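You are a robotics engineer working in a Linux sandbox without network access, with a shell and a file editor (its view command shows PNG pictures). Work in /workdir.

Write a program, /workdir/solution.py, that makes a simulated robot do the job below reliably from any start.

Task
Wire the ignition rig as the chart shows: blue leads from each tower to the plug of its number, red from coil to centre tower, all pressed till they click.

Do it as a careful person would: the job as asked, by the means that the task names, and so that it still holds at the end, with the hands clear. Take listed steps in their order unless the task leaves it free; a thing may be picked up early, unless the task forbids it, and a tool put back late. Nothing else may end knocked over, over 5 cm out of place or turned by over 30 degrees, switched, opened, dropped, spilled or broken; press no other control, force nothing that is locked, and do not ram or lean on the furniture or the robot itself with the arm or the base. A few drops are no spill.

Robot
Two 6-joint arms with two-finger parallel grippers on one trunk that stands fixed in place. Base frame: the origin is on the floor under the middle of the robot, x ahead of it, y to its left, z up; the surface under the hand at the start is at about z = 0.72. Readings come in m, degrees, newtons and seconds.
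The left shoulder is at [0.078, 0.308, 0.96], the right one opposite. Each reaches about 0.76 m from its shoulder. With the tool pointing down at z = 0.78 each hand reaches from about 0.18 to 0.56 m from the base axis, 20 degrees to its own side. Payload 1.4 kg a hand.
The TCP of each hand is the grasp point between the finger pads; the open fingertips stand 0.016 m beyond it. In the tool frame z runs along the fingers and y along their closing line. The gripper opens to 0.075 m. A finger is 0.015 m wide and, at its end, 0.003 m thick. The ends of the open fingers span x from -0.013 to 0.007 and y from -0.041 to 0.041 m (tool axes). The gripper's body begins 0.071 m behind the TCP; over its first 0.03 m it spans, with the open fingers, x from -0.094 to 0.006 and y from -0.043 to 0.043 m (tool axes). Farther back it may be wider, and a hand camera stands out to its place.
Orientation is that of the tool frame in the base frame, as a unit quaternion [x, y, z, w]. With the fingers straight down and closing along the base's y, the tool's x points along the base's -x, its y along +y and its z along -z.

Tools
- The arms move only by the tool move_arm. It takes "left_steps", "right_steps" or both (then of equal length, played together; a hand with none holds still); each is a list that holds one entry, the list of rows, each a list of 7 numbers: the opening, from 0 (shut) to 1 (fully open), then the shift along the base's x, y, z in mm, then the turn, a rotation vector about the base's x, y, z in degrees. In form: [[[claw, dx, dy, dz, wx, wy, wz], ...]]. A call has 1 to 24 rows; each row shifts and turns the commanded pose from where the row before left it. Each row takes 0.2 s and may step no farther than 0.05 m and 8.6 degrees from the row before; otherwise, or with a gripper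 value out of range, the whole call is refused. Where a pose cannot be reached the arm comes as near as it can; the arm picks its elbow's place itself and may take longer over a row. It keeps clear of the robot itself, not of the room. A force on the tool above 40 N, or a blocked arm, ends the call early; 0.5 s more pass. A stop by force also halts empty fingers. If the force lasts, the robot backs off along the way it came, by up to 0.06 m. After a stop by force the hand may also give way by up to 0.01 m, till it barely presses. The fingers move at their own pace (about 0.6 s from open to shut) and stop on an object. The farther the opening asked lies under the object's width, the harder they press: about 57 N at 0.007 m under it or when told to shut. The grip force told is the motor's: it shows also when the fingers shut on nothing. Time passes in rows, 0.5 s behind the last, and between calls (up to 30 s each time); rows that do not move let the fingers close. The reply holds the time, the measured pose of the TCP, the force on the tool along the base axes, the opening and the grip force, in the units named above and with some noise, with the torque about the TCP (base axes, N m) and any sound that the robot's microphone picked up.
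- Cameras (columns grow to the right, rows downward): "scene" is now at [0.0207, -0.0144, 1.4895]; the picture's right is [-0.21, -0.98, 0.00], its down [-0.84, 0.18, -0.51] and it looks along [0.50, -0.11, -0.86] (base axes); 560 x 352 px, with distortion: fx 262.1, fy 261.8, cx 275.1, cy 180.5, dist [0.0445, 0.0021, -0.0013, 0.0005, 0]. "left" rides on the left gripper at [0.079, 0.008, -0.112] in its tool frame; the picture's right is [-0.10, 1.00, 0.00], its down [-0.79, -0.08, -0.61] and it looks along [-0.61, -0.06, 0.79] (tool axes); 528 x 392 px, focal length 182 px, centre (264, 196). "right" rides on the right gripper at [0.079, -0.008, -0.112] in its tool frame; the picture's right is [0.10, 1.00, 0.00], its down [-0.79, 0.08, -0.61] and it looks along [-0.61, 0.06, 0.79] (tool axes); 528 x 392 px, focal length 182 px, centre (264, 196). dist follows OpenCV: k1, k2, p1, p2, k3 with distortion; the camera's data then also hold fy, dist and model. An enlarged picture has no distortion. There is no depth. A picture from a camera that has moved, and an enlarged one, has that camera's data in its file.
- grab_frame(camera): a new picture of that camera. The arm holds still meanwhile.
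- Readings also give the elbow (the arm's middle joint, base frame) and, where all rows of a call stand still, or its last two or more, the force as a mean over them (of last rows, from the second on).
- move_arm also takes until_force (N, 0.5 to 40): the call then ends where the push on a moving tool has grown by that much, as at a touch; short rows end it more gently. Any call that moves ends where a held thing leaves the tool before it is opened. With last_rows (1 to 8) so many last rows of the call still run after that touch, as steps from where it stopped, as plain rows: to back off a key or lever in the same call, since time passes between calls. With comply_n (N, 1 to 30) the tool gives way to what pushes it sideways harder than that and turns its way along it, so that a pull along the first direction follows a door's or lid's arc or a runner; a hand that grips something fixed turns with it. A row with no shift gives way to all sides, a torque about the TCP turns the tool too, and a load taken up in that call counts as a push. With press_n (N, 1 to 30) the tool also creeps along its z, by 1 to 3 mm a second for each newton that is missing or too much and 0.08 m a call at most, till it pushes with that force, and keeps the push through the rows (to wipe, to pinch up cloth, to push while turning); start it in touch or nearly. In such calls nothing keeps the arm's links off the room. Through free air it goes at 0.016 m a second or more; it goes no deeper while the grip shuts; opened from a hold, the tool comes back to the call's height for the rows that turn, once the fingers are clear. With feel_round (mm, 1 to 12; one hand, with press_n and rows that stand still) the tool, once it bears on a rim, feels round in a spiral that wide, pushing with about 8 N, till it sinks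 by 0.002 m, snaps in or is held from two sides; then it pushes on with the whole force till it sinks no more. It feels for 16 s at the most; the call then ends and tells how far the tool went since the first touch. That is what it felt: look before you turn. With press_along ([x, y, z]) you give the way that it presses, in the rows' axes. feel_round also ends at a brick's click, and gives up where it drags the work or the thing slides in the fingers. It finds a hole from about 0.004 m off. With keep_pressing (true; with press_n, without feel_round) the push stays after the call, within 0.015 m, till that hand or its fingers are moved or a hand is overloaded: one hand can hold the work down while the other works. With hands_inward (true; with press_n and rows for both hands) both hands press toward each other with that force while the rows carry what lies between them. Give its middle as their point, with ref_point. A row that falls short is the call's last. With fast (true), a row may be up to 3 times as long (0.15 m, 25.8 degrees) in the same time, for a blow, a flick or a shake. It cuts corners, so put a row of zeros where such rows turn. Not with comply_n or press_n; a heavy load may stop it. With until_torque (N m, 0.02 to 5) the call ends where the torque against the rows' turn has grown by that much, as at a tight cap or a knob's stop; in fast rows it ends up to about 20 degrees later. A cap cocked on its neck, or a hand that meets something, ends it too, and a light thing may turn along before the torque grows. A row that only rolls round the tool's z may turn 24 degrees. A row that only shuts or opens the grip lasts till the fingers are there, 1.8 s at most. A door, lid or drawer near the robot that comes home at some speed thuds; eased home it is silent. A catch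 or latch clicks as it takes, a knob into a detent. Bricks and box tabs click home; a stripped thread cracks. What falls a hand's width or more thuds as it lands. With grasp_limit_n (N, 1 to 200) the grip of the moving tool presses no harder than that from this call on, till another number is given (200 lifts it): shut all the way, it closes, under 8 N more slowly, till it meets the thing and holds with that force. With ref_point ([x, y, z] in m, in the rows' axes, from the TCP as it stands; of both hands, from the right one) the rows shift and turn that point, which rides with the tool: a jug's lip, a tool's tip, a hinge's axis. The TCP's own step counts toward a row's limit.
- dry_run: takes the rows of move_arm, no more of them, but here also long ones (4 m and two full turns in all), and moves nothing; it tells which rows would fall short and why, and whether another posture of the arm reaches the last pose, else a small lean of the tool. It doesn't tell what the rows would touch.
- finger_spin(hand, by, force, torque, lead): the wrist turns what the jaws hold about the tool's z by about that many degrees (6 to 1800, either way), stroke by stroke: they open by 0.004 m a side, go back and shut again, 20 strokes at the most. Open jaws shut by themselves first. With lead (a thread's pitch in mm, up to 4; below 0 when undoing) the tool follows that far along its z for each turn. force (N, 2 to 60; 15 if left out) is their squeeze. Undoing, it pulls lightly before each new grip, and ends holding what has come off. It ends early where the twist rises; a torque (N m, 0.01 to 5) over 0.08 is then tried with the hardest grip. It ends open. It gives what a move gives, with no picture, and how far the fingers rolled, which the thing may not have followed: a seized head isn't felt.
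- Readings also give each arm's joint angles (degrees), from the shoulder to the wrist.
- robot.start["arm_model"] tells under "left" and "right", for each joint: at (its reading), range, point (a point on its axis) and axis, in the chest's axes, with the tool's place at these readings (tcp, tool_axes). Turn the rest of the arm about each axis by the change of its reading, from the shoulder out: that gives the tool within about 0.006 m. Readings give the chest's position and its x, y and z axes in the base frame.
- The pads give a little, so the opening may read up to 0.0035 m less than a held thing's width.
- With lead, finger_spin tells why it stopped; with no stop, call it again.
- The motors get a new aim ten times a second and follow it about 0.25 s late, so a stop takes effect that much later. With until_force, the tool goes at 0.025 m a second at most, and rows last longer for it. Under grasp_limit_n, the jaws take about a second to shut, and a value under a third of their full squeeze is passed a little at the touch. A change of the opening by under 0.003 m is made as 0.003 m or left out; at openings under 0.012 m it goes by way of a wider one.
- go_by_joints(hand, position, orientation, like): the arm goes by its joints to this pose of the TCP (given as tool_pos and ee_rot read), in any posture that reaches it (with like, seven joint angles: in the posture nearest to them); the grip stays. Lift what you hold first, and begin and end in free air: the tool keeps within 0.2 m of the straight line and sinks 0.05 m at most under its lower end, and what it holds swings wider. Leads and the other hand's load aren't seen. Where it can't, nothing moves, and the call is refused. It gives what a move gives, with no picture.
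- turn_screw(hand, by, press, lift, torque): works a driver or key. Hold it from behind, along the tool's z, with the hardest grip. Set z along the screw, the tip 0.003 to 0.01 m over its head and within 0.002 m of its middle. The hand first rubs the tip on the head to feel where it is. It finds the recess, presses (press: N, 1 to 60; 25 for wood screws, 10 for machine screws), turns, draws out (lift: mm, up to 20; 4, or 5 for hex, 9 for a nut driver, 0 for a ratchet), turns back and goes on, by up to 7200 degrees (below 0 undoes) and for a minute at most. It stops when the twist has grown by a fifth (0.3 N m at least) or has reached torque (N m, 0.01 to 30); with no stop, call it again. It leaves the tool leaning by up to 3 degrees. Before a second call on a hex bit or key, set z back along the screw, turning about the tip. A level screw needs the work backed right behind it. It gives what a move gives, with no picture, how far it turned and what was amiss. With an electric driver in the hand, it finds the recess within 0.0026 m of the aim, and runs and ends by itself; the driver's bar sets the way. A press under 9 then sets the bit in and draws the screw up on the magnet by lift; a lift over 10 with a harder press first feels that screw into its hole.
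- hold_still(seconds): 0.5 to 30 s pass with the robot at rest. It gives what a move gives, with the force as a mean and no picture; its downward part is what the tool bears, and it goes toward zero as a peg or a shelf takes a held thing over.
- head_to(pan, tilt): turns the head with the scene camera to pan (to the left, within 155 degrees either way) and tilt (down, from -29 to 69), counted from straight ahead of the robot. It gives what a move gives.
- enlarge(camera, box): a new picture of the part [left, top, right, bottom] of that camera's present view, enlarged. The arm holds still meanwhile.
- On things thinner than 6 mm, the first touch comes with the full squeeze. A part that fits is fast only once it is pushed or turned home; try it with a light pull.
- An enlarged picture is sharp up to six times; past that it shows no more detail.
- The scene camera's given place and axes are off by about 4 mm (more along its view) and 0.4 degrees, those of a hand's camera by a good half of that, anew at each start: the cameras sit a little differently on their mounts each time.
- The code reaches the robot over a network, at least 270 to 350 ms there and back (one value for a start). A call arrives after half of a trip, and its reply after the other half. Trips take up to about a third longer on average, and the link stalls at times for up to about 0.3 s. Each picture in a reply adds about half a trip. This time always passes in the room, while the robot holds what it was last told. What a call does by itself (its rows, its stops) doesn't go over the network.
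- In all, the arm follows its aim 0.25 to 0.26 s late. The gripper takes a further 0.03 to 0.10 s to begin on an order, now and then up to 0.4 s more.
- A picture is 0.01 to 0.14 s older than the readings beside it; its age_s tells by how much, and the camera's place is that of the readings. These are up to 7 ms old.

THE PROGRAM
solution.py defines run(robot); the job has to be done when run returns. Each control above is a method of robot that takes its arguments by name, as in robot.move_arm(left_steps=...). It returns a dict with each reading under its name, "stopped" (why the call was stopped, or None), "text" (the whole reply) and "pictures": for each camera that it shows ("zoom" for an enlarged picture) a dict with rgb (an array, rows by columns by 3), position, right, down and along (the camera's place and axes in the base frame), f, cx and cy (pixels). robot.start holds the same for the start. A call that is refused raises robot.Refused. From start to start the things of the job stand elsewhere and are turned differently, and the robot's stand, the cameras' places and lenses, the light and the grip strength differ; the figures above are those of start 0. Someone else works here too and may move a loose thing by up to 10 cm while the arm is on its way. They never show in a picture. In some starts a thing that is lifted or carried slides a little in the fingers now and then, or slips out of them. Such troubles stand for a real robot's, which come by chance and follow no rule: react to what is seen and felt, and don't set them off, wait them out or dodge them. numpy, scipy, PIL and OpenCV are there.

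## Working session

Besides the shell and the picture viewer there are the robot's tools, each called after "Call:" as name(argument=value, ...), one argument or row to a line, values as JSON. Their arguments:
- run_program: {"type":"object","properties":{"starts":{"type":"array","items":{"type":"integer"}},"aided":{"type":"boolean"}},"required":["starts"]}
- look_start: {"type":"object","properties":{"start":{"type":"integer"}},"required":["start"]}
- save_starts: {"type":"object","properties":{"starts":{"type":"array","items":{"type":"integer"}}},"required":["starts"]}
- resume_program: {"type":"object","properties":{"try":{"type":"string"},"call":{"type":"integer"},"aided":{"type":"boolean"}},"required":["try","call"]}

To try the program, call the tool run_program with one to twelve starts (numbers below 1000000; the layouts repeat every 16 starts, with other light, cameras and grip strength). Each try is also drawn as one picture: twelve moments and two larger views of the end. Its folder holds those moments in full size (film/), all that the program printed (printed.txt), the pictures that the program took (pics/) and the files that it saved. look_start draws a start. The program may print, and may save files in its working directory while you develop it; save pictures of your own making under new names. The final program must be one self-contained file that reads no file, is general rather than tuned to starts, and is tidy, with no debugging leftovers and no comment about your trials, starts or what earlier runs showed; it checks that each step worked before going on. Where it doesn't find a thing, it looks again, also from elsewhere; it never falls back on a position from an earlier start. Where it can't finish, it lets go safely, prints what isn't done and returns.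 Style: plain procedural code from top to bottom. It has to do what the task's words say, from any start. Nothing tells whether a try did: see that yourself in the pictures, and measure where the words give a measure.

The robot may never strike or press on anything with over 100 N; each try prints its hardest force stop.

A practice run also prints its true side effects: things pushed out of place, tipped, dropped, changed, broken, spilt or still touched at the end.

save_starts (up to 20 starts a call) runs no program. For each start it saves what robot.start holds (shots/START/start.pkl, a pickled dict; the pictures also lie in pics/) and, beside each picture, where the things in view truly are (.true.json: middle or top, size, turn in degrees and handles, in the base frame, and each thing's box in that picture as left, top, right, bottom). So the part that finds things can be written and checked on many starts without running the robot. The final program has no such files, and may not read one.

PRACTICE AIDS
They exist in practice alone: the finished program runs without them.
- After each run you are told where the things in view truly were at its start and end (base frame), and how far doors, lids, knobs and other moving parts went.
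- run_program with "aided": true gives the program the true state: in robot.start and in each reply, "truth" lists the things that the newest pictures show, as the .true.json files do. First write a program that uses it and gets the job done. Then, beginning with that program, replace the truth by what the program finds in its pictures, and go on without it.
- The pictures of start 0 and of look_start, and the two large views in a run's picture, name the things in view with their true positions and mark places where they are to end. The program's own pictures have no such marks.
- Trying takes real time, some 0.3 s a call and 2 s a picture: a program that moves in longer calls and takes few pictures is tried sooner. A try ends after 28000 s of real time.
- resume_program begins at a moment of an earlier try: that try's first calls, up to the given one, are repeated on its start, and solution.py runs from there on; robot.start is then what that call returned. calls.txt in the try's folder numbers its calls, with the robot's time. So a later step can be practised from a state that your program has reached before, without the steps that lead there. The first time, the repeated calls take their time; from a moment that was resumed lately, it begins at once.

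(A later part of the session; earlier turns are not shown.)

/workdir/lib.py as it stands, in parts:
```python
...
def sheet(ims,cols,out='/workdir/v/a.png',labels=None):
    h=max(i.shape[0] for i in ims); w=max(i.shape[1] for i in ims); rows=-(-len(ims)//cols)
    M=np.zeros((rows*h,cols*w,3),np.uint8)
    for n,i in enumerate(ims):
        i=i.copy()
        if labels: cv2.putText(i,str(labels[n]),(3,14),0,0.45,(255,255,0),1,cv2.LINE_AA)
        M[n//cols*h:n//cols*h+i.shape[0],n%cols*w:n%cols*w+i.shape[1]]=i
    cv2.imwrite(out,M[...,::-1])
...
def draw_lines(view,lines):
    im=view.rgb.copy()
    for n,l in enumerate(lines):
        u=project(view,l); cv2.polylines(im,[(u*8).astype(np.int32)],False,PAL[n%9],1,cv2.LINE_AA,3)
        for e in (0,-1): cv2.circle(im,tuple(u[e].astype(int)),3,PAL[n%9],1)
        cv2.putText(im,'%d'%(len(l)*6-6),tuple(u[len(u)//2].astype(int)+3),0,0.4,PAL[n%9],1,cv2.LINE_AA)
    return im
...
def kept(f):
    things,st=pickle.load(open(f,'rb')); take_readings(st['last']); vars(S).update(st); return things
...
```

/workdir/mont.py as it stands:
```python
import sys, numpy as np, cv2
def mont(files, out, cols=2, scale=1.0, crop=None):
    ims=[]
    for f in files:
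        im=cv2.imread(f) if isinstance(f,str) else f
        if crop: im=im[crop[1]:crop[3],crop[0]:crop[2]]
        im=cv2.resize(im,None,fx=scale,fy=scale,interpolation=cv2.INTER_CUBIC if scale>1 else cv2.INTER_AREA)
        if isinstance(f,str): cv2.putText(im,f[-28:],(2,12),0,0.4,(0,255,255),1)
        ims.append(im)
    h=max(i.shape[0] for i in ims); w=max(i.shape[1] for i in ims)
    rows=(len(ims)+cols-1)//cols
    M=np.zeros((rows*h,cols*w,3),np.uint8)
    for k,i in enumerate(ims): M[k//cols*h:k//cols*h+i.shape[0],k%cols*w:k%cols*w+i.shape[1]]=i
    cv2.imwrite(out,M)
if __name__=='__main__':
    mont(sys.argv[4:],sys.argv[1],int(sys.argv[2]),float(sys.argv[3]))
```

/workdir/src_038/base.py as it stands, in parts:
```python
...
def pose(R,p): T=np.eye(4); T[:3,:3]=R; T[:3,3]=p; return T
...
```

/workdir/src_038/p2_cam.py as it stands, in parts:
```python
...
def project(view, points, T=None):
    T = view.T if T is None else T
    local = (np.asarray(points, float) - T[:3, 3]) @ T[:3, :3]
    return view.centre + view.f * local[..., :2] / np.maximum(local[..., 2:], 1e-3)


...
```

```bash
cd /workdir; cat src/p7_plan.py src/p9_swing.py src/p9_tail.py
```

```text
# ---------------------------------------------------------------- planning how the boots go in
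# A grip is the tool's pose in the frame of the boot whose tail it holds.

GRIP_POINT = np.array([-0.0165, 0.0, -0.0045])
RELEASE_OPENING = 0.02
STIFFNESS = np.array([300.0, 300.0, 300.0, 11.0, 10.0, 9.0])  # of the joints, N m per radian
HEADINGS = np.radians(np.arange(-180, 180, 10))
LEANS, TILTS = (a.ravel() for a in np.meshgrid(np.radians(np.r_[-160:-60:20, -60:61:10, 80:181:20]), np.radians([-15, 0, 10, 20, 30])))
REGRIP_COST = 4.0
PAD = pose(np.eye(3), [-0.001, 0.0, 0.006])  # where the tail lies between the fingers
GRIPS = (pose(turn(0, LEANS) @ turn(1, -TILTS), GRIP_POINT - np.outer(0.003 * np.abs(TILTS) + 0.0017 * np.abs(np.sin(LEANS)), [1, 0, 0]))
         @ inverse(PAD))


def seated(name, angle):
    """Pose of a boot that is home in a socket, with its tail heading that way."""
    return frame(-UP, -heading(np.asarray(angle, float)), socket_place(name) + BARREL_BASE * UP)


def yielding(hand, q, point):
    """How far the joints must be aimed beyond q for each newton that a point of the tool is to push along x, y and z."""
    T = forward(hand, q[..., None, :] + 1e-4 * np.eye(7, 6))
    places = dot(T[..., :3, :3], point[..., None, None, :]) + T[..., :3, 3]
    return (places[..., :6, :] - places[..., 6:, :]) / 1e-4 / STIFFNESS[:, None]


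def pressing_costs(hand, T, point, width):
    """How awkward it is for a hand to press down with a point of its tool at the poses T."""
    q, point = joints_for(hand, T), np.broadcast_to(point, T.shape[:-2] + (3,))
    room = np.minimum(joint_room(hand, q), joint_room(hand, joints_for(hand, shifted(T, 0.04 * UP))))
    room = np.minimum(np.minimum(room, joint_room(hand, q - 25 * yielding(hand, q, point)[..., 2]) + 0.05), np.nan_to_num(q[..., 2]) - 0.38)
    good, cost = room > 0.06, np.full(room.shape, 99.0)
    if good.any():
        gaps = room_gaps(hand, q[good], width)
        body, fingers = gaps[:, 2 * len(FINGER_BALLS):].min(1), gaps[:, :2 * len(FINGER_BALLS)].min(1)
        strut = unit(point[good] + TCP_FROM_WRIST + [0, 0, 0.04])
        cost[good] = (12 * np.maximum(0.3 - room[good], 0) ** 2 + 12 * np.maximum(1.05 - q[good][:, 2], 0) ** 2
                      + 2.5 * (1 + dot(T[good][:, 2, :3], strut))
                      + 100 * np.maximum(0.025 - body, 0) + 250 * np.maximum(0.004 - fingers, 0)
                      + 99 * ((body < 0.006) | (fingers < -0.002))
                      + 25 * np.maximum(0.008 - strand_gap(hand, q[good], width), 0))
    return cost


def seating_costs(hand, name, grips):
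    """For each grip and heading of the tail, how awkward it is for the hand to put a boot into a socket."""
    boots = seated(name, HEADINGS)
    slant = np.arccos(unit(PIN_TIP - (grips @ mount(hand))[:, :3, 3])[:, 2:])  # seen from straight above, the boot hides its pin
    return (pressing_costs(hand, boots @ grips[:, None], carry(inverse(grips), PIN_TIP)[:, None], RELEASE_OPENING)
            + 80 * np.maximum(0.6 - slant, 0) ** 2 + 15 * np.maximum(slant - 0.95, 0) ** 2)


def tail_costs(name):
    """For each heading, how near the tail of a boot in a socket comes to the things about it."""
    gap = bench_distance(carry(seated(name, HEADINGS), TAIL_END - np.outer([0, 0.009, 0.018, 0.027], [1, 0, 0]))).min(1)
    return 120 * np.maximum(0.014 - gap, 0) + 30 * (gap < 0.008)


def loop_shapes(names):
    """For each pair of tail headings, the curve that a lead's cable would roughly take, seen from above."""
    ways = heading(HEADINGS)[:, :2]
    a, b = (socket_place(name)[:2] - TAIL_END[0] * ways for name in names)
    t = np.linspace(0, 1, 25)[:, None]
    chord = (1 - t) ** 2 * (1 + 2 * t) * a[:, None, None] + t ** 2 * (3 - 2 * t) * b[:, None]
    bulge = t * (1 - t) ** 2 * ways[:, None, None] + t ** 2 * (1 - t) * ways[:, None]
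    size = np.full(chord.shape[:2] + (1, 1), 0.3)
    for _ in range(8):
        length = norm(np.diff(chord + size * bulge, axis=2)).sum(2)
        size = np.clip(size + 1.5 * (0.87 * CABLE_LENGTH - length)[..., None, None], 0.05, 1.2)
    return chord + size * bulge


def loop_costs(names):
    """For each pair of tail headings, how sharply the cable bends and how near it comes to free sockets and loose leads."""
    curves = loop_shapes(names)
    steps = np.diff(curves, axis=2)
    bends = np.arccos(np.clip(dot(unit(steps[:, :, 1:]), unit(steps[:, :, :-1])), -1, 1))
    cost = 0.004 * np.minimum(bends ** 2 / np.maximum(norm(steps[:, :, 1:]), 0.008), 150).sum(2)
    cost = cost + tail_costs(names[0])[:, None] + tail_costs(names[1])
    for name in SOCKETS:
        if name not in S.plugged:
            part = {names[0]: slice(8, None), names[1]: slice(-8)}.get(name, slice(None))
            nearest = norm(curves[:, :, part] - socket_place(name)[:2]).min(2)
            cost = cost + 2.0 * np.exp(-(nearest / 0.028) ** 2)
    loose = S.loose[np.abs(to_rig(S.loose)[:, 1]) > 0.16, :2]
    return cost + 0.2 * np.exp(-(cKDTree(loose).query(curves)[0] / 0.02) ** 2).sum(2).clip(max=5)


def weigh_loops(plan):
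    """Note what each course of the cable costs, with the loose leads lying as they do now."""
    leftward = socket_place(plan.names[1])[1] - socket_place(plan.names[0])[1]
    loop = loop_costs(plan.names)
    plan.loop = np.array([loop + 10 * max(leftward, 0), loop.T + 10 * max(-leftward, 0)])


def make_plan(names, colour):
    """Costs of all the ways to put in one lead, for both ways to share its sockets out between the hands."""
    plan = SimpleNamespace(names=names, colour=colour, shares=[dict(zip(SIDE, pair)) for pair in (names, names[::-1])])
    plan.clearings = plan.given_up = plan.regrips = plan.covered = 0
    plan.seating = {hand: np.array([seating_costs(hand, share[hand], GRIPS) for share in plan.shares]) for hand in SIDE}
    plan.failed = {name: np.zeros(len(HEADINGS)) for name in names}
    weigh_loops(plan)
    return plan


def off_heading(angle):
    """How far each of the headings is from an angle."""
    return np.abs((HEADINGS - angle + np.pi) % (2 * np.pi) - np.pi)


def tail_heading(B):
    return np.arctan2(-B[1, 0], -B[0, 0])


def hand_costs(plan, hand):
    """For each share and heading of the tail, the cost of a hand's part: with the grip that it has, and with a new one."""
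    costs = np.full((2, 2, len(HEADINGS)), 99.0)
    for k, share in enumerate(plan.shares):
        name = share[hand]
        if name in S.plugged:
            costs[0, k] *= (off_heading(tail_heading(S.plugged[name])) > 0.09) | (hand in S.held)
            continue
        if hand in S.held:
            costs[0, k] = plan.failed[name] + seating_costs(hand, name, inverse(S.held[hand])[None])[0]
        again = (REGRIP_COST + 1.5 * plan.regrips) * (hand in S.held)
        costs[1, k] = 0.5 * plan.failed[name] + plan.seating[hand][k].min(0) + again
    return costs


def heading_costs(plan):
    """Cost for each share and each pair of tail headings (left, right)."""
    return plan.loop + hand_costs(plan, "left").min(0)[:, :, None] + hand_costs(plan, "right").min(0)[:, None]


def best_seating(plan):
    """The cheapest way to go on: its cost, and for each hand the socket, the tail's heading and whether it must grip anew."""
    cost = heading_costs(plan)
    k, *ways = index = np.unravel_index(cost.argmin(), cost.shape)
    return SimpleNamespace(cost=cost.min(), index=index, sockets=plan.shares[k], angles=dict(zip(SIDE, HEADINGS[ways])),
                           anew=[hand for hand, way in zip(SIDE, ways) if hand in S.held and hand_costs(plan, hand)[:, k, way].argmin()])


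def grip_costs(plan, hand, most=REGRIP_COST):
    """For each of the grips that a hand may take, how much more than the best one it costs to go on with."""
    own = hand_costs(plan, hand)
    others = heading_costs(plan).min(2 if hand == "left" else 1) - own.min(0) + own[1] - plan.seating[hand].min(1)
    cost = (plan.seating[hand] + others[:, None]).min((0, 2)).reshape(len(set(TILTS)), -1)
    cost = np.minimum(cost - cost.min(), most)
    cost = (0.5 * cost + 0.5 * ndimage.uniform_filter(cost, 3, mode="nearest")).ravel() + 2 * (TILTS - 0.2) ** 2
    cost = cost + 0.7 * np.maximum(np.abs(LEANS) - 1.3, 0)
    return cost - cost.min()


# ---------------------------------------------------------------- changing an awkward grip
# The free hand pinches the boot's pin and turns the boot about its tail between the other hand's opened fingers.

PINCHES = np.array([pose(turn(2, around) @ turn(1, -np.pi / 2 - along) @ turn(2, flip), [0, 0, 0.0235]) @ pose(np.eye(3), [0.002, 0, -0.01])
                    for around in np.radians(np.arange(-75, 76, 25)) for along in np.radians([-15, 10, 35, 60]) for flip in (0, np.pi)])


def turning_grip(hand, new, fraction):
    """The grip some way from the present one to a new one, a little deeper and farther from the barrel."""
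    old = S.held[hand][:3, :3].T
    R = rotation(np.asarray(fraction)[..., None] * rotvec(new[..., :3, :3] @ old.T)) @ old
    return pose(R, GRIP_POINT - [0.0035, 0, 0]) @ pose(np.eye(3), 0.007 * UP) @ inverse(PAD)


def posture_costs(hand, T):
    """Joint angles for the tool's poses, and what it costs that they are near their ends."""
    q = joints_for(hand, T)
    room = np.minimum(joint_room(hand, q), np.nan_to_num(q[..., 2]) - 0.35)
    return np.nan_to_num(q), 30 * np.maximum(0.25 - room, 0) ** 2 + 99 * (room < 0.07)


def meeting_costs(hand, T, pinching, cable):
    """How near the arms come to their end stops, each other, the bench and a cable, and how they hide the boot between them."""
    poses, q, cost, gaps = {hand: T, OTHER[hand]: pinching}, {}, 0, []
    for arm in SIDE:
        q[arm], awkward = posture_costs(arm, poses[arm])
        body = body_balls(arm, q[arm])
        gaps += [room_gaps(arm, q[arm], PINCH_OPENING).min(1) - 0.01, strand_gap(arm, q[arm], PINCH_OPENING), sight_gap(*cable, *body)]
        sight = sight_gap((poses[OTHER[arm]] @ mount(OTHER[arm]))[:, :3, 3], T[:, :3, 3], *body)
        cost = cost + awkward + 100 * np.clip(0.015 - sight, 0, 0.02)
    gap = np.min(gaps + [arms_gap("left", q["left"], PINCH_OPENING, q["right"], PINCH_OPENING, 0.009)], 0)
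    return cost + 200 * np.maximum(0.018 - gap, 0) + 99 * (gap < 0.006)


def turning_places(hand, anchor):
    """Random poses of a hand that leave the cable of its boot nearly straight, the two ends of that cable, and the costs."""
    count = 20000
    if anchor is None:
        near, cost = holding_places(hand, count, 0.0, [0.05, 0.07, 0.02])
        far, cost = near - 0.2 * UP, cost + 10 * off_table(near) + 12 * np.maximum(1.22 - near[:, 2], 0)
    else:
        far, span = np.tile(carry(anchor, TAIL_END - [0.03, 0, 0]), (count, 1)), S.random.uniform(0.14, 0.195, (count, 1))
        near = far + span * unit(UP + S.random.normal(0, 0.6, (count, 3)))
        cost = 20 * (0.195 - span[:, 0]) + 30 * np.maximum(0.93 - near[:, 2], 0)
    axis = unit(unit(near - far) + S.random.normal(0, 0.7, (count, 3)))
    B = frame(np.cross(axis, S.random.normal(size=(count, 3))), axis, near) @ pose(np.eye(3), [0.03, 0, 0] - TAIL_END)
    T = B @ inverse(S.held[hand])
    q, awkward = posture_costs(hand, T)
    cost = cost + awkward + 1.5 * (1 - dot(axis, unit(near - far))) + 0.2 * norm(q - joints(hand))
    index = np.argsort(cost + S.random.uniform(0, 1.5, count))[:1500]
    return T[index], np.array([near[index], far[index]]), cost[index]


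def choose_turn(hand, anchor, grip_cost):
    """The cheapest way to change a grip: its cost, where the hand holds the boot, the pinch and the new grip."""
    helper, pinches = OTHER[hand], S.held[hand] @ PINCHES
    T, cable, cost = turning_places(hand, anchor)
    cost = cost[:, None] + 0.5 * posture_costs(helper, backed(T[:, None] @ pinches, STAND_OFF))[1]
    t, p = cheapest(cost + posture_costs(helper, T[:, None] @ pinches)[1], 3000, 4.0)
    cost, start = cost[t, p], meeting_costs(hand, T[t], T[t] @ pinches[p], cable[:, t])
    k, = cheapest(cost + start, 400, 2.0)
    T, cable, p, cost = T[t[k]], cable[:, t[k]], p[k], cost[k]
    start = np.maximum(start[k], meeting_costs(hand, T, backed(T @ pinches[p], STAND_OFF), cable))
    grip_cost = grip_cost + 0.3 * norm(rotvec(GRIPS[:, :3, :3] @ S.held[hand][:3, :3]))
    awkward = posture_costs(helper, T[:, None] @ inverse(GRIPS) @ PINCHES[p, None])[1]
    k, g = cheapest((cost + start)[:, None] + grip_cost + awkward, 1200, 4.0)
    on_the_way = [meeting_costs(hand, T[k], T[k] @ inverse(turning_grip(hand, GRIPS[g], fraction)) @ PINCHES[p[k]], cable[:, k])
                  for fraction in (0.25, 0.5, 0.75, 1.0)]
    cost = cost[k] + grip_cost[g] + np.max([start[k]] + on_the_way, 0)
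    i = cost.argmin()
    return SimpleNamespace(cost=cost[i], pose=T[k[i]], pinch=PINCHES[p[k[i]]], index=g[i], cable=cable[:, k[i]])


def regrip(hand, plan, anchor):
    """Change a hand's grip on its boot with the help of the free hand; anchor is the lead's other boot if that is plugged."""
    helper, turning = OTHER[hand], choose_turn(hand, anchor, grip_costs(plan, hand, 2 * REGRIP_COST))
    say('regrip', hand, anchor is not None, 'cost %.1f' % turning.cost, np.degrees(rotvec(S.held[hand][:3, :3].T)).round(), np.degrees([LEANS[turning.index], TILTS[turning.index]]).round(), turning.pinch[:3, 2].round(1))
    needs = hanging(hand) if anchor is None else carrying(plan)
    if turning.cost > 50 or not travel({hand: joints_for(hand, turning.pose)}, 0.12, needs) or strained():
        return
    S.claw[helper], B = PINCH_OPENING, tool(hand) @ S.held[hand]
    if not travel({helper: joints_for(helper, backed(B @ turning.pinch, STAND_OFF))}, 0.15,
                  lambda q: [sight_gap(*turning.cable, *arm_balls(helper, q[helper], PINCH_OPENING)) - 0.06]):
        return
    B = close_in(helper, plan.colour, B, turning.pinch, 0.004)
    for _ in range(2):
        if B is not None and opening(helper) > 0.008:  # the fingertips have met the barrel
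            set_grip(helper, PINCH_OPENING)
            glide({helper: shifted(backed(tool(helper), 0.002), 0.002 * B[:3, 2])}, 0.04)
            set_grip(helper, 0.0)
            say('closed', opening(helper))
    if B is not None and 0.003 < opening(helper) < 0.008:
        pinch, grips = inverse(B) @ tool(helper), turning_grip(hand, GRIPS[turning.index], np.r_[0, eased(22)])
        path = as_read(helper, joints_for(helper, B @ inverse(S.held.pop(hand)) @ inverse(grips) @ pinch))
        set_grip(hand, PINCH_OPENING)
        stopped = play({helper: path[np.cumsum(np.isnan(path).any((1, 2))) == 0]}) if not np.isnan(path[0]).any() else "out of reach"
        say('   turned', stopped, opening(helper), F(helper).round())
        B = tool(helper) @ inverse(pinch)
        grip = GRIPS[norm(rotvec(inverse(B @ GRIPS)[:, :3, :3] @ tool(hand)[:3, :3])).argmin()]
        B = shut_on_tail(hand, plan.colour, B, grip) if opening(helper) > 0.003 else None
        if B is not None and not holds_boot(hand):
            let_go(hand, TAKE_OPENING, 0.04)
            B = close_in(hand, plan.colour, tool(helper) @ inverse(pinch), grip, 0.005)
        if B is None or not holds_boot(hand):
            let_go(hand, TAKE_OPENING, STAND_OFF)
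            rest(hand)
            put_down(helper, anchor)
            return
        S.held[hand] = inverse(tool(hand)) @ B
    let_go(helper, PINCH_OPENING, STAND_OFF)
    travel({helper: S.rest[helper]}, extra=lambda q: [sight_gap(*turning.cable, *arm_balls(helper, q[helper], PINCH_OPENING)) - 0.06])
    measure_grip(hand, plan.colour, 0.003)
    say('regripped', np.degrees(rotvec(S.held[hand][:3, :3].T)).round(), opening(hand))


def put_down(hand, anchor):
    """Let go of a lead that is plugged at its other end, or else lay it on the table."""
    if anchor is None:
        lay_down(hand)
    else:
        let_go(hand, TAKE_OPENING, STAND_OFF)
        rest(hand)


# ---------------------------------------------------------------- turning or drawing out a boot that is in its socket

SWIVELS = np.radians([-80, -60, -40, 40, 60, 80])
COVERING = 0.0115


def arc_costs(costs, start, change):
    """For each grip, the highest of the costs on the way from a heading of the tail through a change of it."""
    return costs[:, off_heading(start + change / 2) < abs(change) / 2 + 0.09].max(1)


def go_to_tail(hands, name, B, change):
    """Bring one of the hands near the tail of a boot that is in a socket. Gives that hand and its grip, or None."""
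    costs = {}
    for hand in hands:
        costs[hand] = arc_costs(seating_costs(hand, name, GRIPS), tail_heading(B), change) + S.random.uniform(0, 0.7, len(GRIPS))
        for distance in (0.0, 0.04) if OTHER[hand] in S.held else ():
            q = np.nan_to_num(joints_for(hand, backed(B @ GRIPS, distance)))
            costs[hand] += 80 * np.maximum(0.035 - arms_gap(hand, q, RELEASE_OPENING, joints(OTHER[hand]), 0.01), 0)
    hand = min(hands, key=lambda hand: costs[hand].min())
    grip, S.claw[hand] = GRIPS[costs[hand].argmin()], RELEASE_OPENING
    if OTHER[hand] not in S.held:
        rest(OTHER[hand])
    return (hand, grip) if costs[hand].min() < 50 and travel({hand: joints_for(hand, backed(B @ grip, 0.04))}) else None


def take_tail(hands, name, B, change=0.0):
    """Grip a boot that is in a socket by its tail, which may have swung round. Gives the hand that holds it, or None."""
    colour = colour_at(name)
    for attempt in range(3):
        hand, grip = go_to_tail(hands, name, B, change) or (None, None)
        if hand is None:
            continue
        views = boot_views(hand, B, 0.025)
        seen = likely_boots(views, colour, B @ pose(turn(2, HEADINGS), np.zeros(3)), 1)[0]
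        swung, B = norm(rotvec(seen[:3, :3] @ B[:3, :3].T)), seen
        keep('hand', views, B); say('   swung %.0f' % np.degrees(swung))
        if swung > 0.4 and attempt < 2:
            continue
        for distance in (0.025, 0.012, 0.0):
            spread = np.array([0.003, 0.003, 0.002, 0.02, 0.02, 0.15])
            B, shares, _ = fit_boot(boot_views(hand, B, 0.018), colour, B, spread, spread)
            say('   seated', shares.round(2))
            glide({hand: backed(B @ grip, distance)}, 0.04)
            settle(hand, backed(B @ grip, distance), tolerance=0.0015)
        set_grip(hand, 0.0)
        say('closed', opening(hand))
        if holds_boot(hand):
            S.held[hand] = inverse(tool(hand)) @ B
            return hand
        let_go(hand, RELEASE_OPENING)
    return None


def draw_out(hands, name, B):
    """Take a boot out of a socket. Gives whether it came."""
    for _ in range(2):
        hand, pops = take_tail(hands, name, B), S.pops
        if hand and pull_out(hand, name):
            S.pops = max(pops, S.pops - 1)
            measure_grip(hand, colour_at(name), 0.002)
            return True
        if hand:
            let_go(hand, RELEASE_OPENING)
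    return False


def unplug(name):
    """Take a seated boot out again."""
    B = S.plugged.pop(name)
    if not draw_out(list(SIDE), name, B):
        S.plugged[name] = B


def passing(line, place):
    """How narrowly a cable passes over a place; where it lies lower or much higher, it counts as farther off."""
    apart = denser(line) - place
    height = apart[:, 2]
    return (norm(apart[:, :2]) + np.maximum(np.maximum(0.15 * height, -2 * height), height - 0.025)).min()


def choose_swivel(lines, covered):
    """Which boot to turn, and by what angle, so that its cable comes off the covered sockets. Gives None where none will do."""
    free = [socket_place(name) for name in SOCKETS if name not in S.plugged]
    best = (1.5, None)
    for name, line in lines.items():
        if min(passing(line, socket_place(other)) for other in covered) > COVERING:
            continue
        B, arm = S.plugged.pop(name), line - socket_place(name)
        tail = tail_costs(name)
        costs = np.vstack([seating_costs(hand, name, GRIPS) for hand in SIDE]) + tail - tail[off_heading(tail_heading(B)).argmin()]
        S.plugged[name] = B
        along = np.maximum(1 - STEP * np.arange(len(line))[:, None] / CABLE_LENGTH, 0) ** 2
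        nearness = [sum(np.exp(-(passing(line + along * (arm @ turn(2, -change) - arm), place) / 0.02) ** 2) for place in free)
                    for change in np.r_[0, SWIVELS]]
        for change, near in zip(SWIVELS, nearness[1:]):
            cost = (4 * (near - nearness[0]) + 0.2 * arc_costs(costs, tail_heading(B), change).min() + 0.3 * abs(change)
                    + S.random.uniform(0, 0.5))
            say('   swivel?', name, np.degrees(change).round(), 'near %.2f -> %.2f cost %.1f' % (nearness[0], near, cost))
            best = min(best, (cost, (name, change)), key=lambda option: option[0])
    return best[1]


def swivel(name, change):
    """Turn a seated boot in its socket."""
    B = S.plugged.pop(name)
    hand = take_tail(list(SIDE), name, B, change)
    if hand:
        now = tool(hand) @ S.held[hand]
        turns = turn(2, change * eased(int(abs(change) / 0.05)))
        path = as_read(hand, joints_for(hand, pose(turns @ now[:3, :3], now[:3, 3] - 0.001 * UP) @ inverse(S.held[hand])))
        path = path[np.cumsum(np.isnan(path).any((1, 2))) == 0]
        say('   before', F(hand).round(), S.last[hand + '_torque'])
        stopped = len(path) and play({hand: path}, until_torque=0.8)
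        B = seated(name, tail_heading(tool(hand) @ S.held[hand]))
        say('SWIVEL', name, hand, np.degrees([tail_heading(now), change, tail_heading(B)]).round(), stopped, F(hand).round(), S.last[hand + '_torque'], opening(hand))
        let_go(hand, RELEASE_OPENING)
    S.plugged[name] = B
```

```bash
cd /workdir; cat lg.sh; ./lg.sh 038 61 | awk -F'[][ ]' '$2>=40 && $2<=420' | cut -c1-170 | head -120; ls runs/038_start61 | head -5; cat runs/038_start61/printed.txt | tail -5
```

```text
#!/bin/bash
D='   boot |checkpoint|   follow|   grip|heard|first touch'
grep -v -E "${3:-$D}" /workdir/runs/$1_start$2/log.txt | sed -E 's/ cpu[0-9]*\]/]/; s/ +/ /g; s/np.float64\(([^)]*)\)/\1/g; s/stopped in row [0-9]+ \([a-z]+ hand\)//; s/; the commanded pose.*//' | tr -d "'" | cut -c1-130
[45 123s] set up [True, True] [ 0.4218 -0.1281 0.0011 0.0172] [ 0.272 -0.114 0.122 0.234]
[45 123s] JOB (tower 1, plug 1)
[55 138s] options [(b, -0.8), (b, -2.5), (b, 1.3)]
[64 154s] pick [-0.0097 -0.1099 0.725 ] (right, blue)
[75 181s] scan [(0.73, 306)] [306] 
[76 181s] in the way 0.042
[76 181s] take cost 0.5 False [40. 10.]
[95 214s] closed 0.0104
[98 214s] plan cost 1.6
[99 219s] hand over True cost 0.2 [-0.08 0.07 0.13] [0.04 0.04 0.09] -0.0
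[101 222s] way 599 0.054
[101 222s] way 122 0.001
[106 246s] take None
[113 257s] scan [(0.74, 222)] [228] 
[114 257s] in the way 0.066
[114 257s] take cost 10.2 True [120. -15.]
[114 257s] way 181 0.003
[116 279s] way 211 0.003
[118 282s] way 599 0.014
[120 290s] way 599 0.014
[123 298s] scan [(0.55, 198)] [198] 
[124 298s] in the way 0.042
[124 298s] take cost 6.5 False [30. 30.]
[124 298s] way 179 0.003
[133 328s] scan [(0.73, 234)] [240] 
[134 328s] in the way 0.0
[134 328s] take cost 9.3 False [180. -15.]
[143 350s] scan [] [204] 
[144 350s] in the way 0.066
[144 350s] take cost inf
[144 350s] way 280 0.004
[146 369s] way 347 0.006
[148 373s] way 599 0.015
[150 386s] way 599 0.013
[151 394s] way 599 0.013
[153 400s] way 599 0.014
[157 413s] scan [(0.58, 216)] [222] 
[158 413s] in the way 0.066
[158 413s] take cost 11.7 False [50. 0.]
[158 413s] way 235 0.003
[168 451s] scan [] [312, 36, 36] 
[169 451s] in the way 0.066
[169 451s] take cost inf
[178 474s] scan [(0.64, 186)] [192] 
[179 474s] in the way 0.066
[179 474s] take cost 9.9 False [120. -15.]
[199 512s] closed 0.0099
[201 512s] plan cost 5.6
[201 512s] take None
[201 512s] waits {left: 0.2, right: 0.2}
[201 512s] way 599 0.019
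[201 512s] waits {left: 0.2, right: 0.2}
[201 512s] way 599 0.016
[201 512s] waits {left: 0.3, right: 0.2}
[201 512s] way 599 0.017
[201 512s] waits {left: 0.3, right: 0.2}
[201 512s] way 599 0.018
[203 547s] seat left tower 1 {left: 0.0, right: -10.0} cost 5.6 [ 43. -10. -3.]
[207 551s] hover [ 0.6 0.5 -0.5] [-10. 3. 0.] q3 44
[208 551s] pin [-4.2 0.6 21.2] read [-4. 1.4 18.1] 0.69 0.76
[210 553s] pin [-3.5 1.6 5.9] read [-3.2 1. 6.1] 0.6 0.78
[213 558s] land u -6.0 v 0.1 z -7.8 0.5 brass 0.0 [-0.5 2.1 -9.1] cover 0
[213 558s] ENTER True
[214 561s] push 11 [-1.1 0.1 -5.6] [-3. -0. 12.]
[215 564s] push 15 [ -3. 1.6 -10.3] [ 2. -3. 21.]
[216 567s] push 19 [ -4.4 1.7 -13.4] [-2. 2. 25.]
[217 570s] push 22 [ -6.2 2.6 -19.9] [-3. 2. 26.]
[218 572s] eased False [ -3.2 -2.7 -14.2] [ 6. -2. 11.]
[220 575s] press tower 1 1.4
[226 581s] top [0.52 0.45 0.29] [-0.8 4. 12.4]
[230 584s] top [0.48 0.4 0.28] [1.6 0.3 5.7]
[232 589s] push 6 [-0.8 0.5 -1.4] [-2. 3. 9.]
[233 591s] push 11 [-2.6 2.2 -4.3] [-3. 5. 14.]
[234 594s] push 15 [-5.3 4.2 -8.7] [ 2. -2. 19.]
[235 597s] push 19 [ -6.2 5.5 -13.8] [ 2. -3. 24.]
[239 608s] regrip right True cost 1.3 [136. 12. 16.] [20. 20.] [-0.7 0.3 -0.6]
[254 632s] closed 0.0
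[259 640s] regripped [134. 12. 19.] 0.0098
[259 640s] regrip right True cost 1.1 [134. 12. 19.] [10. 20.] [-0.7 -0.3 -0.6]
[277 668s] closed 0.0
[283 680s] regripped [136. 10. 17.] 0.0098
[283 680s] regrip right True cost 1.1 [136. 10. 17.] [20. 20.] [-1. 0. -0.2]
[299 705s] closed 0.0061
[301 712s] turned None 0.0061 [10. -1. -3.]
[308 713s] tail True [-3.3 -0.3 1.1]
[310 721s] closed 0.0122
[315 729s] regripped [ 60. -14. -22.] 0.009
[317 741s] seat right plug 1 {left: 0.0, right: 100.0} cost 4.0 [ 60. -14. -22.]
[319 743s] hover [-0.6 1. -0.9] [-1. 1. 4.] q3 150
[320 743s] pin [ 0.2 -3.6 22.6] read [ 0.6 -3.4 21.2] 0.67 0.74
[322 746s] pin [-0.4 -2.9 6.7] read [-0.8 -1.2 6.8] 0.45 0.76
[325 752s] land u -9.3 v 7.0 z -8.5 0.23 brass 0.0 [-6.2 3.2 -8.5] rim cover 0
[328 756s] pin [-1.3 5.3 8.6] read [-1. 5.2 8.9] 0.63 0.64
[330 758s] pin [0.6 2. 8.7] read [0.7 0. 7.9] 0.6 0.68
[333 763s] land u -14.5 v 6.0 z -12.7 0.25 brass 0.0 [ -5.3 2.8 -12.7] rim cover 0
[333 763s] ENTER True
[334 766s] STOP : the force on the tool passed its limit at 40 N (the readings are fro
[334 766s] push 11 [-24.1 9.8 -26.5] [1. 0. 9.]
[335 768s] eased False [-23.1 10.3 -33.6] [ 1. -2. 4.]
[336 769s] pull 0 -35.4 [ 0. -1. 5.] 0.0045
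[337 771s] seat failed True False [array([ 0., -1., 5.])]
[337 771s] lost right 0.0045
[342 780s] swung 10
[344 780s] seated [0.2 0.41]
[348 785s] seated [0.26 0.48]
[352 788s] seated [0.32 0.51]
[355 793s] closed 0.0106
[356 795s] pull 0 -14.9 [-7. -2. 1.] 0.0106
[357 796s] pull 4 -14.2 [-4. -1. -2.] 0.0106
[358 798s] pull 8 -13.0 [ -9. -3. -11.] 0.0106
[359 799s] pull 12 -12.2 [ -9. -2. -14.] 0.0106
[360 801s] pull 16 -11.0 [ -1. 1. -16.] 0.0106
[361 802s] pull 20 -9.5 [ -9. -3. -21.] 0.0106
[362 804s] pull 24 -7.5 [-11. -4. -24.] 0.0106
[363 805s] pull 28 25.2 [ -9. -4. -15.] 0.0106
[377 839s] scan [(0.51, 72)] [60, 108, 60] 
[378 839s] in the way 0.06
[378 839s] take cost 3.3 False [-20. 30.]
[395 873s] closed 0.0
[397 876s] retrace 402 403
calls.txt
ck_0045.pkl
ck_0106.pkl
ck_0201.pkl
ck_0239.pkl
plugged 12 time 4509 calls 2289
```

```bash
cd /workdir; ./lg.sh 038 61 '   boot |checkpoint|   follow|   grip|first touch|   way|waits|   push|   pull|   top|   pin|in the way' | awk -F'[][ ]' '$2>=395 && $2<=860' | cut -c1-130 | head -150; grep -n thud runs/038_start61/log.txt
```

```text
[395 873s] closed 0.0
[397 876s] retrace 402 403
[406 894s] scan [(0.57, 84)] [54, 138, 90] 
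[407 894s] take cost 3.3 False [-30. 30.]
[419 920s] retrace 400 401
[428 938s] scan [(0.58, 42)] [48, 60] 
[429 938s] take cost 2.1 False [ 30. -15.]
[443 967s] closed 0.0106
[445 967s] plan cost 12.0
[445 967s] take None
[447 980s] seat left tower 1 {left: 50.0, right: 40.0} cost 12.0 [20. 18. -4.]
[451 986s] seat right plug 1 {left: -20.0, right: -10.0} cost 12.4 [ -6. -30. 4.]
[455 989s] hover [ 1.2 -0.2 -0.7] [-8. -2. 1.] q3 101
[461 998s] land u -7.3 v 0.4 z -4.1 0.16 brass 0.0 [-3. 0.9 -4.1] cover 19
[462 1000s] COVERED
[462 1000s] ENTER False
[471 1011s] seat failed True False [array([ 0., 1., -4.]), array([-2., 0., 1.])]
[472 1016s] seat right plug 1 {left: -20.0, right: 60.0} cost 13.8 [ -1. -31. 2.]
[476 1020s] hover [0. 0.2 0.2] [-8. 1. 1.] q3 93
[482 1028s] land u -6.0 v 1.1 z -3.7 0.18 brass 0.0 [-1.8 -1.3 -3.7] cover 9
[483 1030s] COVERED
[483 1030s] ENTER False
[493 1041s] seat failed True False [array([-3., -0., -3.]), array([ 2., -2., 0.])]
[493 1041s] seat right plug 1 {left: -20.0, right: -80.0} cost 15.6 [ -1. -32. 2.]
[493 1041s] seat failed False False [array([-3., -0., -3.]), array([ 2., -2., 0.])]
[495 1080s] seat right tower 1 {left: -110.0, right: -20.0} cost 18.9 [ -1. -32. 2.]
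[498 1082s] hover [ 0.1 -0.4 -0.1] [0. 1. 3.] q3 97
[504 1090s] land u -6.2 v -0.1 z -4.4 0.51 brass 0.0 [-2.2 0.6 -5.3] cover 0
[504 1090s] ENTER True
[509 1103s] eased False [ -2.1 0.8 -12.3] [-5. -1. 9.]
[511 1106s] press tower 1 0.2
[524 1125s] {heard: snap}
[527 1133s] regrip left True cost 1.5 [15. 19. -4.] [-60. 10.] [-0.7 0.3 -0.6]
[545 1165s] closed 0.0061
[547 1172s] turned None 0.0061 [ -6. -6. -11.]
[554 1173s] tail True [ 4.3 -10.5 -10.3]
[560 1185s] closed 0.0066
[567 1186s] tail True [-8.5 4.5 6.3]
[568 1192s] closed 0.0066
[572 1194s] tail True [-10.5 5.1 8.9]
[573 1197s] closed 0.0064
[592 1217s] closed 0.0102
[597 1223s] regripped [-79. -2. 1.] 0.0102
[597 1223s] regrip left True cost 0.2 [-79. -2. 1.] [-60. 10.] [-1. 0. -0.2]
[616 1245s] closed 0.0061
[618 1252s] turned None 0.0061 [4. 0. 0.]
[625 1253s] tail True [6.9 4.9 4.6]
[631 1265s] closed 0.0104
[636 1271s] regripped [-59. -9. 6.] 0.0104
[636 1271s] regrip left True cost 0.3 [-59. -9. 6.] [-60. 10.] [-0.7 -0.3 -0.6]
[649 1289s] closed 0.0062
[651 1296s] turned None 0.0061 [ 4. -1. -0.]
[658 1297s] tail True [ 0.9 6.1 -2.2]
[660 1304s] closed 0.0106
[665 1311s] regripped [-59. -7. 4.] 0.0106
[668 1321s] {heard: thud}
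[671 1325s] swung 40
[674 1328s] swung 0
[676 1328s] seated [0.33 0.43]
[680 1333s] seated [0.3 0.42]
[684 1337s] seated [0.19 0.44]
[687 1342s] closed 0.0099
[695 1354s] {heard: pop}
[708 1383s] scan [(0.78, 306)] [246] tangled
[708 1383s] take tangled
[710 1398s] lay down [0.02 0.24 0.76] 111.0 115.0
[727 1436s] options [(b, 0.8)]
[736 1453s] pick [ 0.0501 -0.2 0.7249] (right, blue)
[746 1487s] scan [(0.83, 288)] [288] 
[747 1487s] take cost 1.7 False [60. 20.]
[764 1518s] closed 0.011
[766 1518s] plan cost 2.7
[767 1522s] hand over True cost 0.2 [-0.01 -0.11 -0.04] [ 0.02 -0.02 0.09] -0.02
[771 1534s] take None
[778 1545s] scan [(0.76, 36)] [42, 60] 
[779 1545s] take cost 0.4 False [-10. 10.]
[801 1579s] closed 0.011
[803 1579s] plan cost 3.7
[803 1579s] take None
[805 1589s] seat left tower 1 {left: -20.0, right: -30.0} cost 3.7 [ 58. -13. -12.]
[809 1592s] hover [-0.4 0.4 -0.9] [-8. 7. -0.] q3 44
[815 1600s] land u -13.0 v 0.4 z -10.8 0.5 brass 0.0 [ 2.1 1.8 -11.6] cover 0
[815 1600s] ENTER True
[819 1612s] {heard: snap}
[820 1614s] eased True [ -0.6 -1. -18. ] [-6. 7. 7.]
[825 1625s] seat right plug 1 {left: -20.0, right: -30.0} cost 2.2 [-7. -9. 4.]
[828 1628s] hover [ 0.5 -0.5 -0.1] [-10. -0. -0.] q3 71
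[834 1636s] land u -4.0 v -1.6 z -5.1 0.3 brass 0.0 [-1.8 -0.7 -5.1] cover 0
[834 1636s] ENTER True
[838 1647s] {heard: snap}
[839 1649s] eased True [ -2. -0.1 -15.9] [ 3. -0. 10.]
[851 1670s] inspect [294, 288] [] {t1: -20, p1: -25}
[851 1670s] JOB (tower 2, plug 2)
6:[67 167s cpu4] {heard: thud, thud}
410:[668 1321s cpu210] {heard: thud}
```

```bash
cd /workdir; cat t80.py; cat lib.py; ls runs/038_start61 | grep -v '^ck_\|^keep_'; ls runs/038_start61/keep_00* ; ls runs/038_start61/pics | head -40; sed -n 60,70p runs/038_start61/calls.txt | cut -c1-200
```

```text
# any kept pictures: run:start:call
from lib import *
ims=[];lab=[]
for a in sys.argv[1:]:
    r,s,n,*k=a.split(':')
    V=kept(glob.glob(f'runs/{r}_start{s}/keep_{int(n):04d}_*.pkl')[0])[0]
    V=V if isinstance(V,list) else [V]
    for v in ([V[int(i)] for i in k[0]] if k else V):
        ims.append((255*(cv2.resize(v.rgb,(380,282),interpolation=cv2.INTER_AREA)/255.)**0.65).astype(np.uint8)); lab.append(a+v.camera[0])
sheet(ims,4,labels=lab)
import pickle,glob,json,sys,time,os
for _f in sorted(glob.glob('/workdir/src/p[1-9]_*.py')): exec(compile(open(_f).read(),_f,'exec'))
np.set_printoptions(precision=4,suppress=True,linewidth=200)
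def state(path):
    d,more=pickle.load(open(glob.glob('/workdir/runs/'+path+'*.pkl')[0],'rb')); take_readings(d['last']); vars(S).update(d); return more
def pic(f,cam):
    f=glob.glob('/workdir/runs/'+f+'*.png')[0]
    c=json.load(open(f[:-4]+'.json')); c['rgb']=cv2.imread(f)[...,::-1].copy(); return make_view(cam,c)
def draw_boot(view,T,k=2,half=0.04,size=400,im=None):
    pts,nr,sh=boot_outline(unit(T[:3,3]-view.T[:3,3])@T[:3,:3])
    c=project(view,T[:3,3]); k=size/(2*half*view.f/depth(view,T[:3,3]))
    M=np.array([[k,0,size/2-k*c[0]],[0,k,size/2-k*c[1]]])
    im=cv2.warpAffine(view.rgb,M,(size,size),flags=cv2.INTER_CUBIC)
    im=(255*(im/255.)**0.7).astype(np.uint8)
    for p,cl in zip(project(view,carry(T,pts[sh])),OUTLINE_COLOUR[sh]):
        u=M@np.r_[p,1]; cv2.circle(im,(int(u[0]*8),int(u[1]*8)),9,[(0,255,0),(255,0,255),(255,255,0)][cl],-1,cv2.LINE_AA,3)
    return im
def sheet(ims,cols,out='/workdir/v/a.png',labels=None):
    h=max(i.shape[0] for i in ims); w=max(i.shape[1] for i in ims); rows=-(-len(ims)//cols)
    M=np.zeros((rows*h,cols*w,3),np.uint8)
    for n,i in enumerate(ims):
        i=i.copy()
        if labels: cv2.putText(i,str(labels[n]),(3,14),0,0.45,(255,255,0),1,cv2.LINE_AA)
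        M[n//cols*h:n//cols*h+i.shape[0],n%cols*w:n%cols*w+i.shape[1]]=i
    cv2.imwrite(out,M[...,::-1])
PAL=[(255,255,0),(0,255,0),(255,0,255),(0,255,255),(255,128,0),(255,255,255),(128,255,128),(255,128,128),(0,0,0)]
def draw_lines(view,lines):
    im=view.rgb.copy()
    for n,l in enumerate(lines):
        u=project(view,l); cv2.polylines(im,[(u*8).astype(np.int32)],False,PAL[n%9],1,cv2.LINE_AA,3)
        for e in (0,-1): cv2.circle(im,tuple(u[e].astype(int)),3,PAL[n%9],1)
        cv2.putText(im,'%d'%(len(l)*6-6),tuple(u[len(u)//2].astype(int)+3),0,0.4,PAL[n%9],1,cv2.LINE_AA)
    return im
def F(h): return np.array(S.last[h+"_force"])
def kept(f):
    things,st=pickle.load(open(f,'rb')); take_readings(st['last']); vars(S).update(st); return things
def keep(*a): pass
def say(*a):
    if os.environ.get("SAY"): print(*a)
calls.txt
film
film.png
log.txt
pics
printed.txt
solution.py
runs/038_start61/keep_0055_pick.pkl
runs/038_start61/keep_0075_air.pkl
runs/038_start61/keep_0076_way.pkl
runs/038_start61/keep_0081_hand.pkl
runs/038_start61/keep_0084_hand.pkl
runs/038_start61/keep_0089_hand.pkl
runs/038_start61/keep_0098_hand.pkl
000_left.json
000_left.png
000_right.json
000_right.png
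000_scene.json
000_scene.png
005_scene.json
005_scene.png
006_zoom.json
006_zoom.png
008_scene.json
008_scene.png
009_zoom.json
009_zoom.png
010_zoom.json
010_zoom.png
011_zoom.json
011_zoom.png
015_zoom.json
015_zoom.png
019_zoom.json
019_zoom.png
022_zoom.json
022_zoom.png
026_zoom.json
026_zoom.png
030_zoom.json
030_zoom.png
033_zoom.json
033_zoom.png
039_zoom.json
039_zoom.png
043_zoom.json
043_zoom.png
047_zoom.json
047_zoom.png
052_zoom.json
052_zoom.png
054_zoom.json
054_zoom.png
60 148.8 s move_arm
61 149.8 s move_arm
62 151.4 s move_arm
63 152.7 s move_arm
64 154.3 s move_arm
65 160.0 s move_arm
66 161.5 s move_arm
67 167.4 s move_arm
68 169.7 s move_arm
69 173.7 s move_arm
70 174.0 s enlarge
```

```bash
cd /workdir; cat > t103.py <<'E'
# pick picture with traced lines + chosen option, and the following scene pictures: run:start:call
from lib import *
ims=[];lab=[]
for a in sys.argv[1:]:
    r,s,n=a.split(':')
    views,found,options=kept(f'runs/{r}_start{s}/keep_{int(n):04d}_pick.pkl')
    lines=found['blue']+found['red']
    o=min(options,key=lambda o:o.cost) if options else None
    for v in views[:2]:
        im=draw_lines(v,lines)
        if o is not None:
            cv2.circle(im,tuple(project(v,o.pose[:3,3]).astype(int)),8,(255,0,0),2)
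        ims.append((255*(im/255.)**0.7).astype(np.uint8)); lab.append(a+v.camera)
sheet(ims,2,labels=lab)
E
python3 t103.py 038:61:55; python3 mont.py v/b.png 2 1 runs/038_start61/pics/047_zoom.png runs/038_start61/pics/076_zoom.png runs/038_start61/pics/075_zoom.png runs/038_start61/film/*01*.png 2>&1 | tail -1; ls runs/038_start61/film
```

```text
00_0s.png
01_80s.png
02_201s.png
03_434s.png
04_869s.png
05_1200s.png
06_1478s.png
07_2036s.png
08_2783s.png
09_3428s.png
10_4013s.png
11_4510s.png
```

View /workdir/v/a.png

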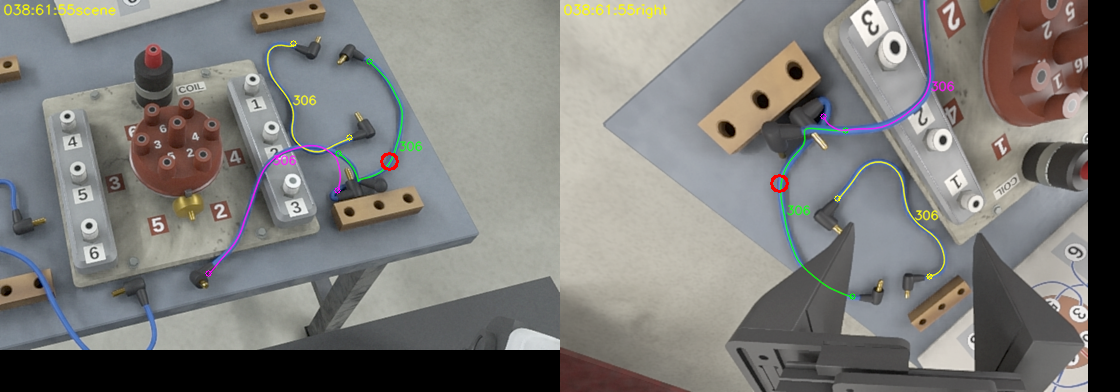

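View /workdir/v/b.png

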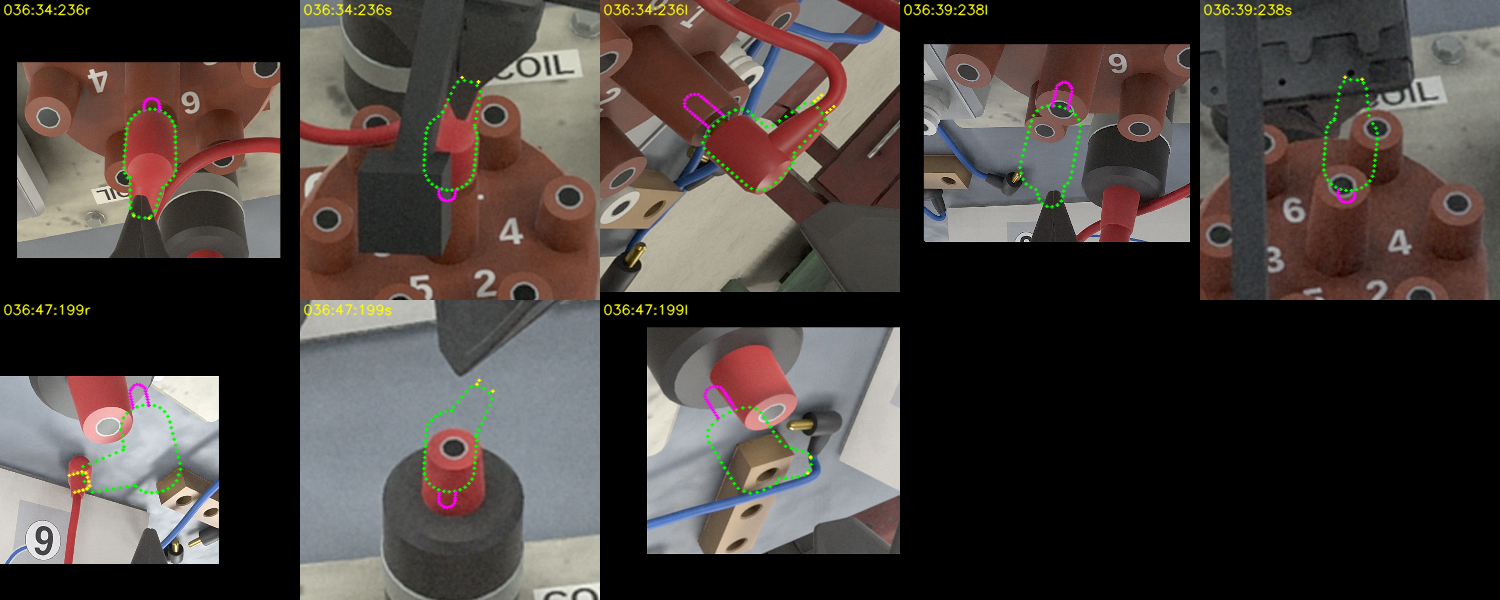

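```bash
cd /workdir; cat mont.py | head -20; python3 mont.py v/b.png 2 1 runs/038_start61/film/01_80s.png runs/038_start61/film/02_201s.png; ls runs/038_start61/pics | sed -n 40,60p
```

```text
import sys, numpy as np, cv2
def mont(files, out, cols=2, scale=1.0, crop=None):
    ims=[]
    for f in files:
        im=cv2.imread(f) if isinstance(f,str) else f
        if crop: im=im[crop[1]:crop[3],crop[0]:crop[2]]
        im=cv2.resize(im,None,fx=scale,fy=scale,interpolation=cv2.INTER_CUBIC if scale>1 else cv2.INTER_AREA)
        if isinstance(f,str): cv2.putText(im,f[-28:],(2,12),0,0.4,(0,255,255),1)
        ims.append(im)
    h=max(i.shape[0] for i in ims); w=max(i.shape[1] for i in ims)
    rows=(len(ims)+cols-1)//cols
    M=np.zeros((rows*h,cols*w,3),np.uint8)
    for k,i in enumerate(ims): M[k//cols*h:k//cols*h+i.shape[0],k%cols*w:k%cols*w+i.shape[1]]=i
    cv2.imwrite(out,M)
if __name__=='__main__':
    mont(sys.argv[4:],sys.argv[1],int(sys.argv[2]),float(sys.argv[3]))
054_zoom.png
058_zoom.json
058_zoom.png
061_zoom.json
061_zoom.png
062_zoom.json
062_zoom.png
064_zoom.json
064_zoom.png
067_zoom.json
067_zoom.png
069_zoom.json
069_zoom.png
071_zoom.json
071_zoom.png
076_zoom.json
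076_zoom.png
090_zoom.json
090_zoom.png
092_zoom.json
092_zoom.png
```

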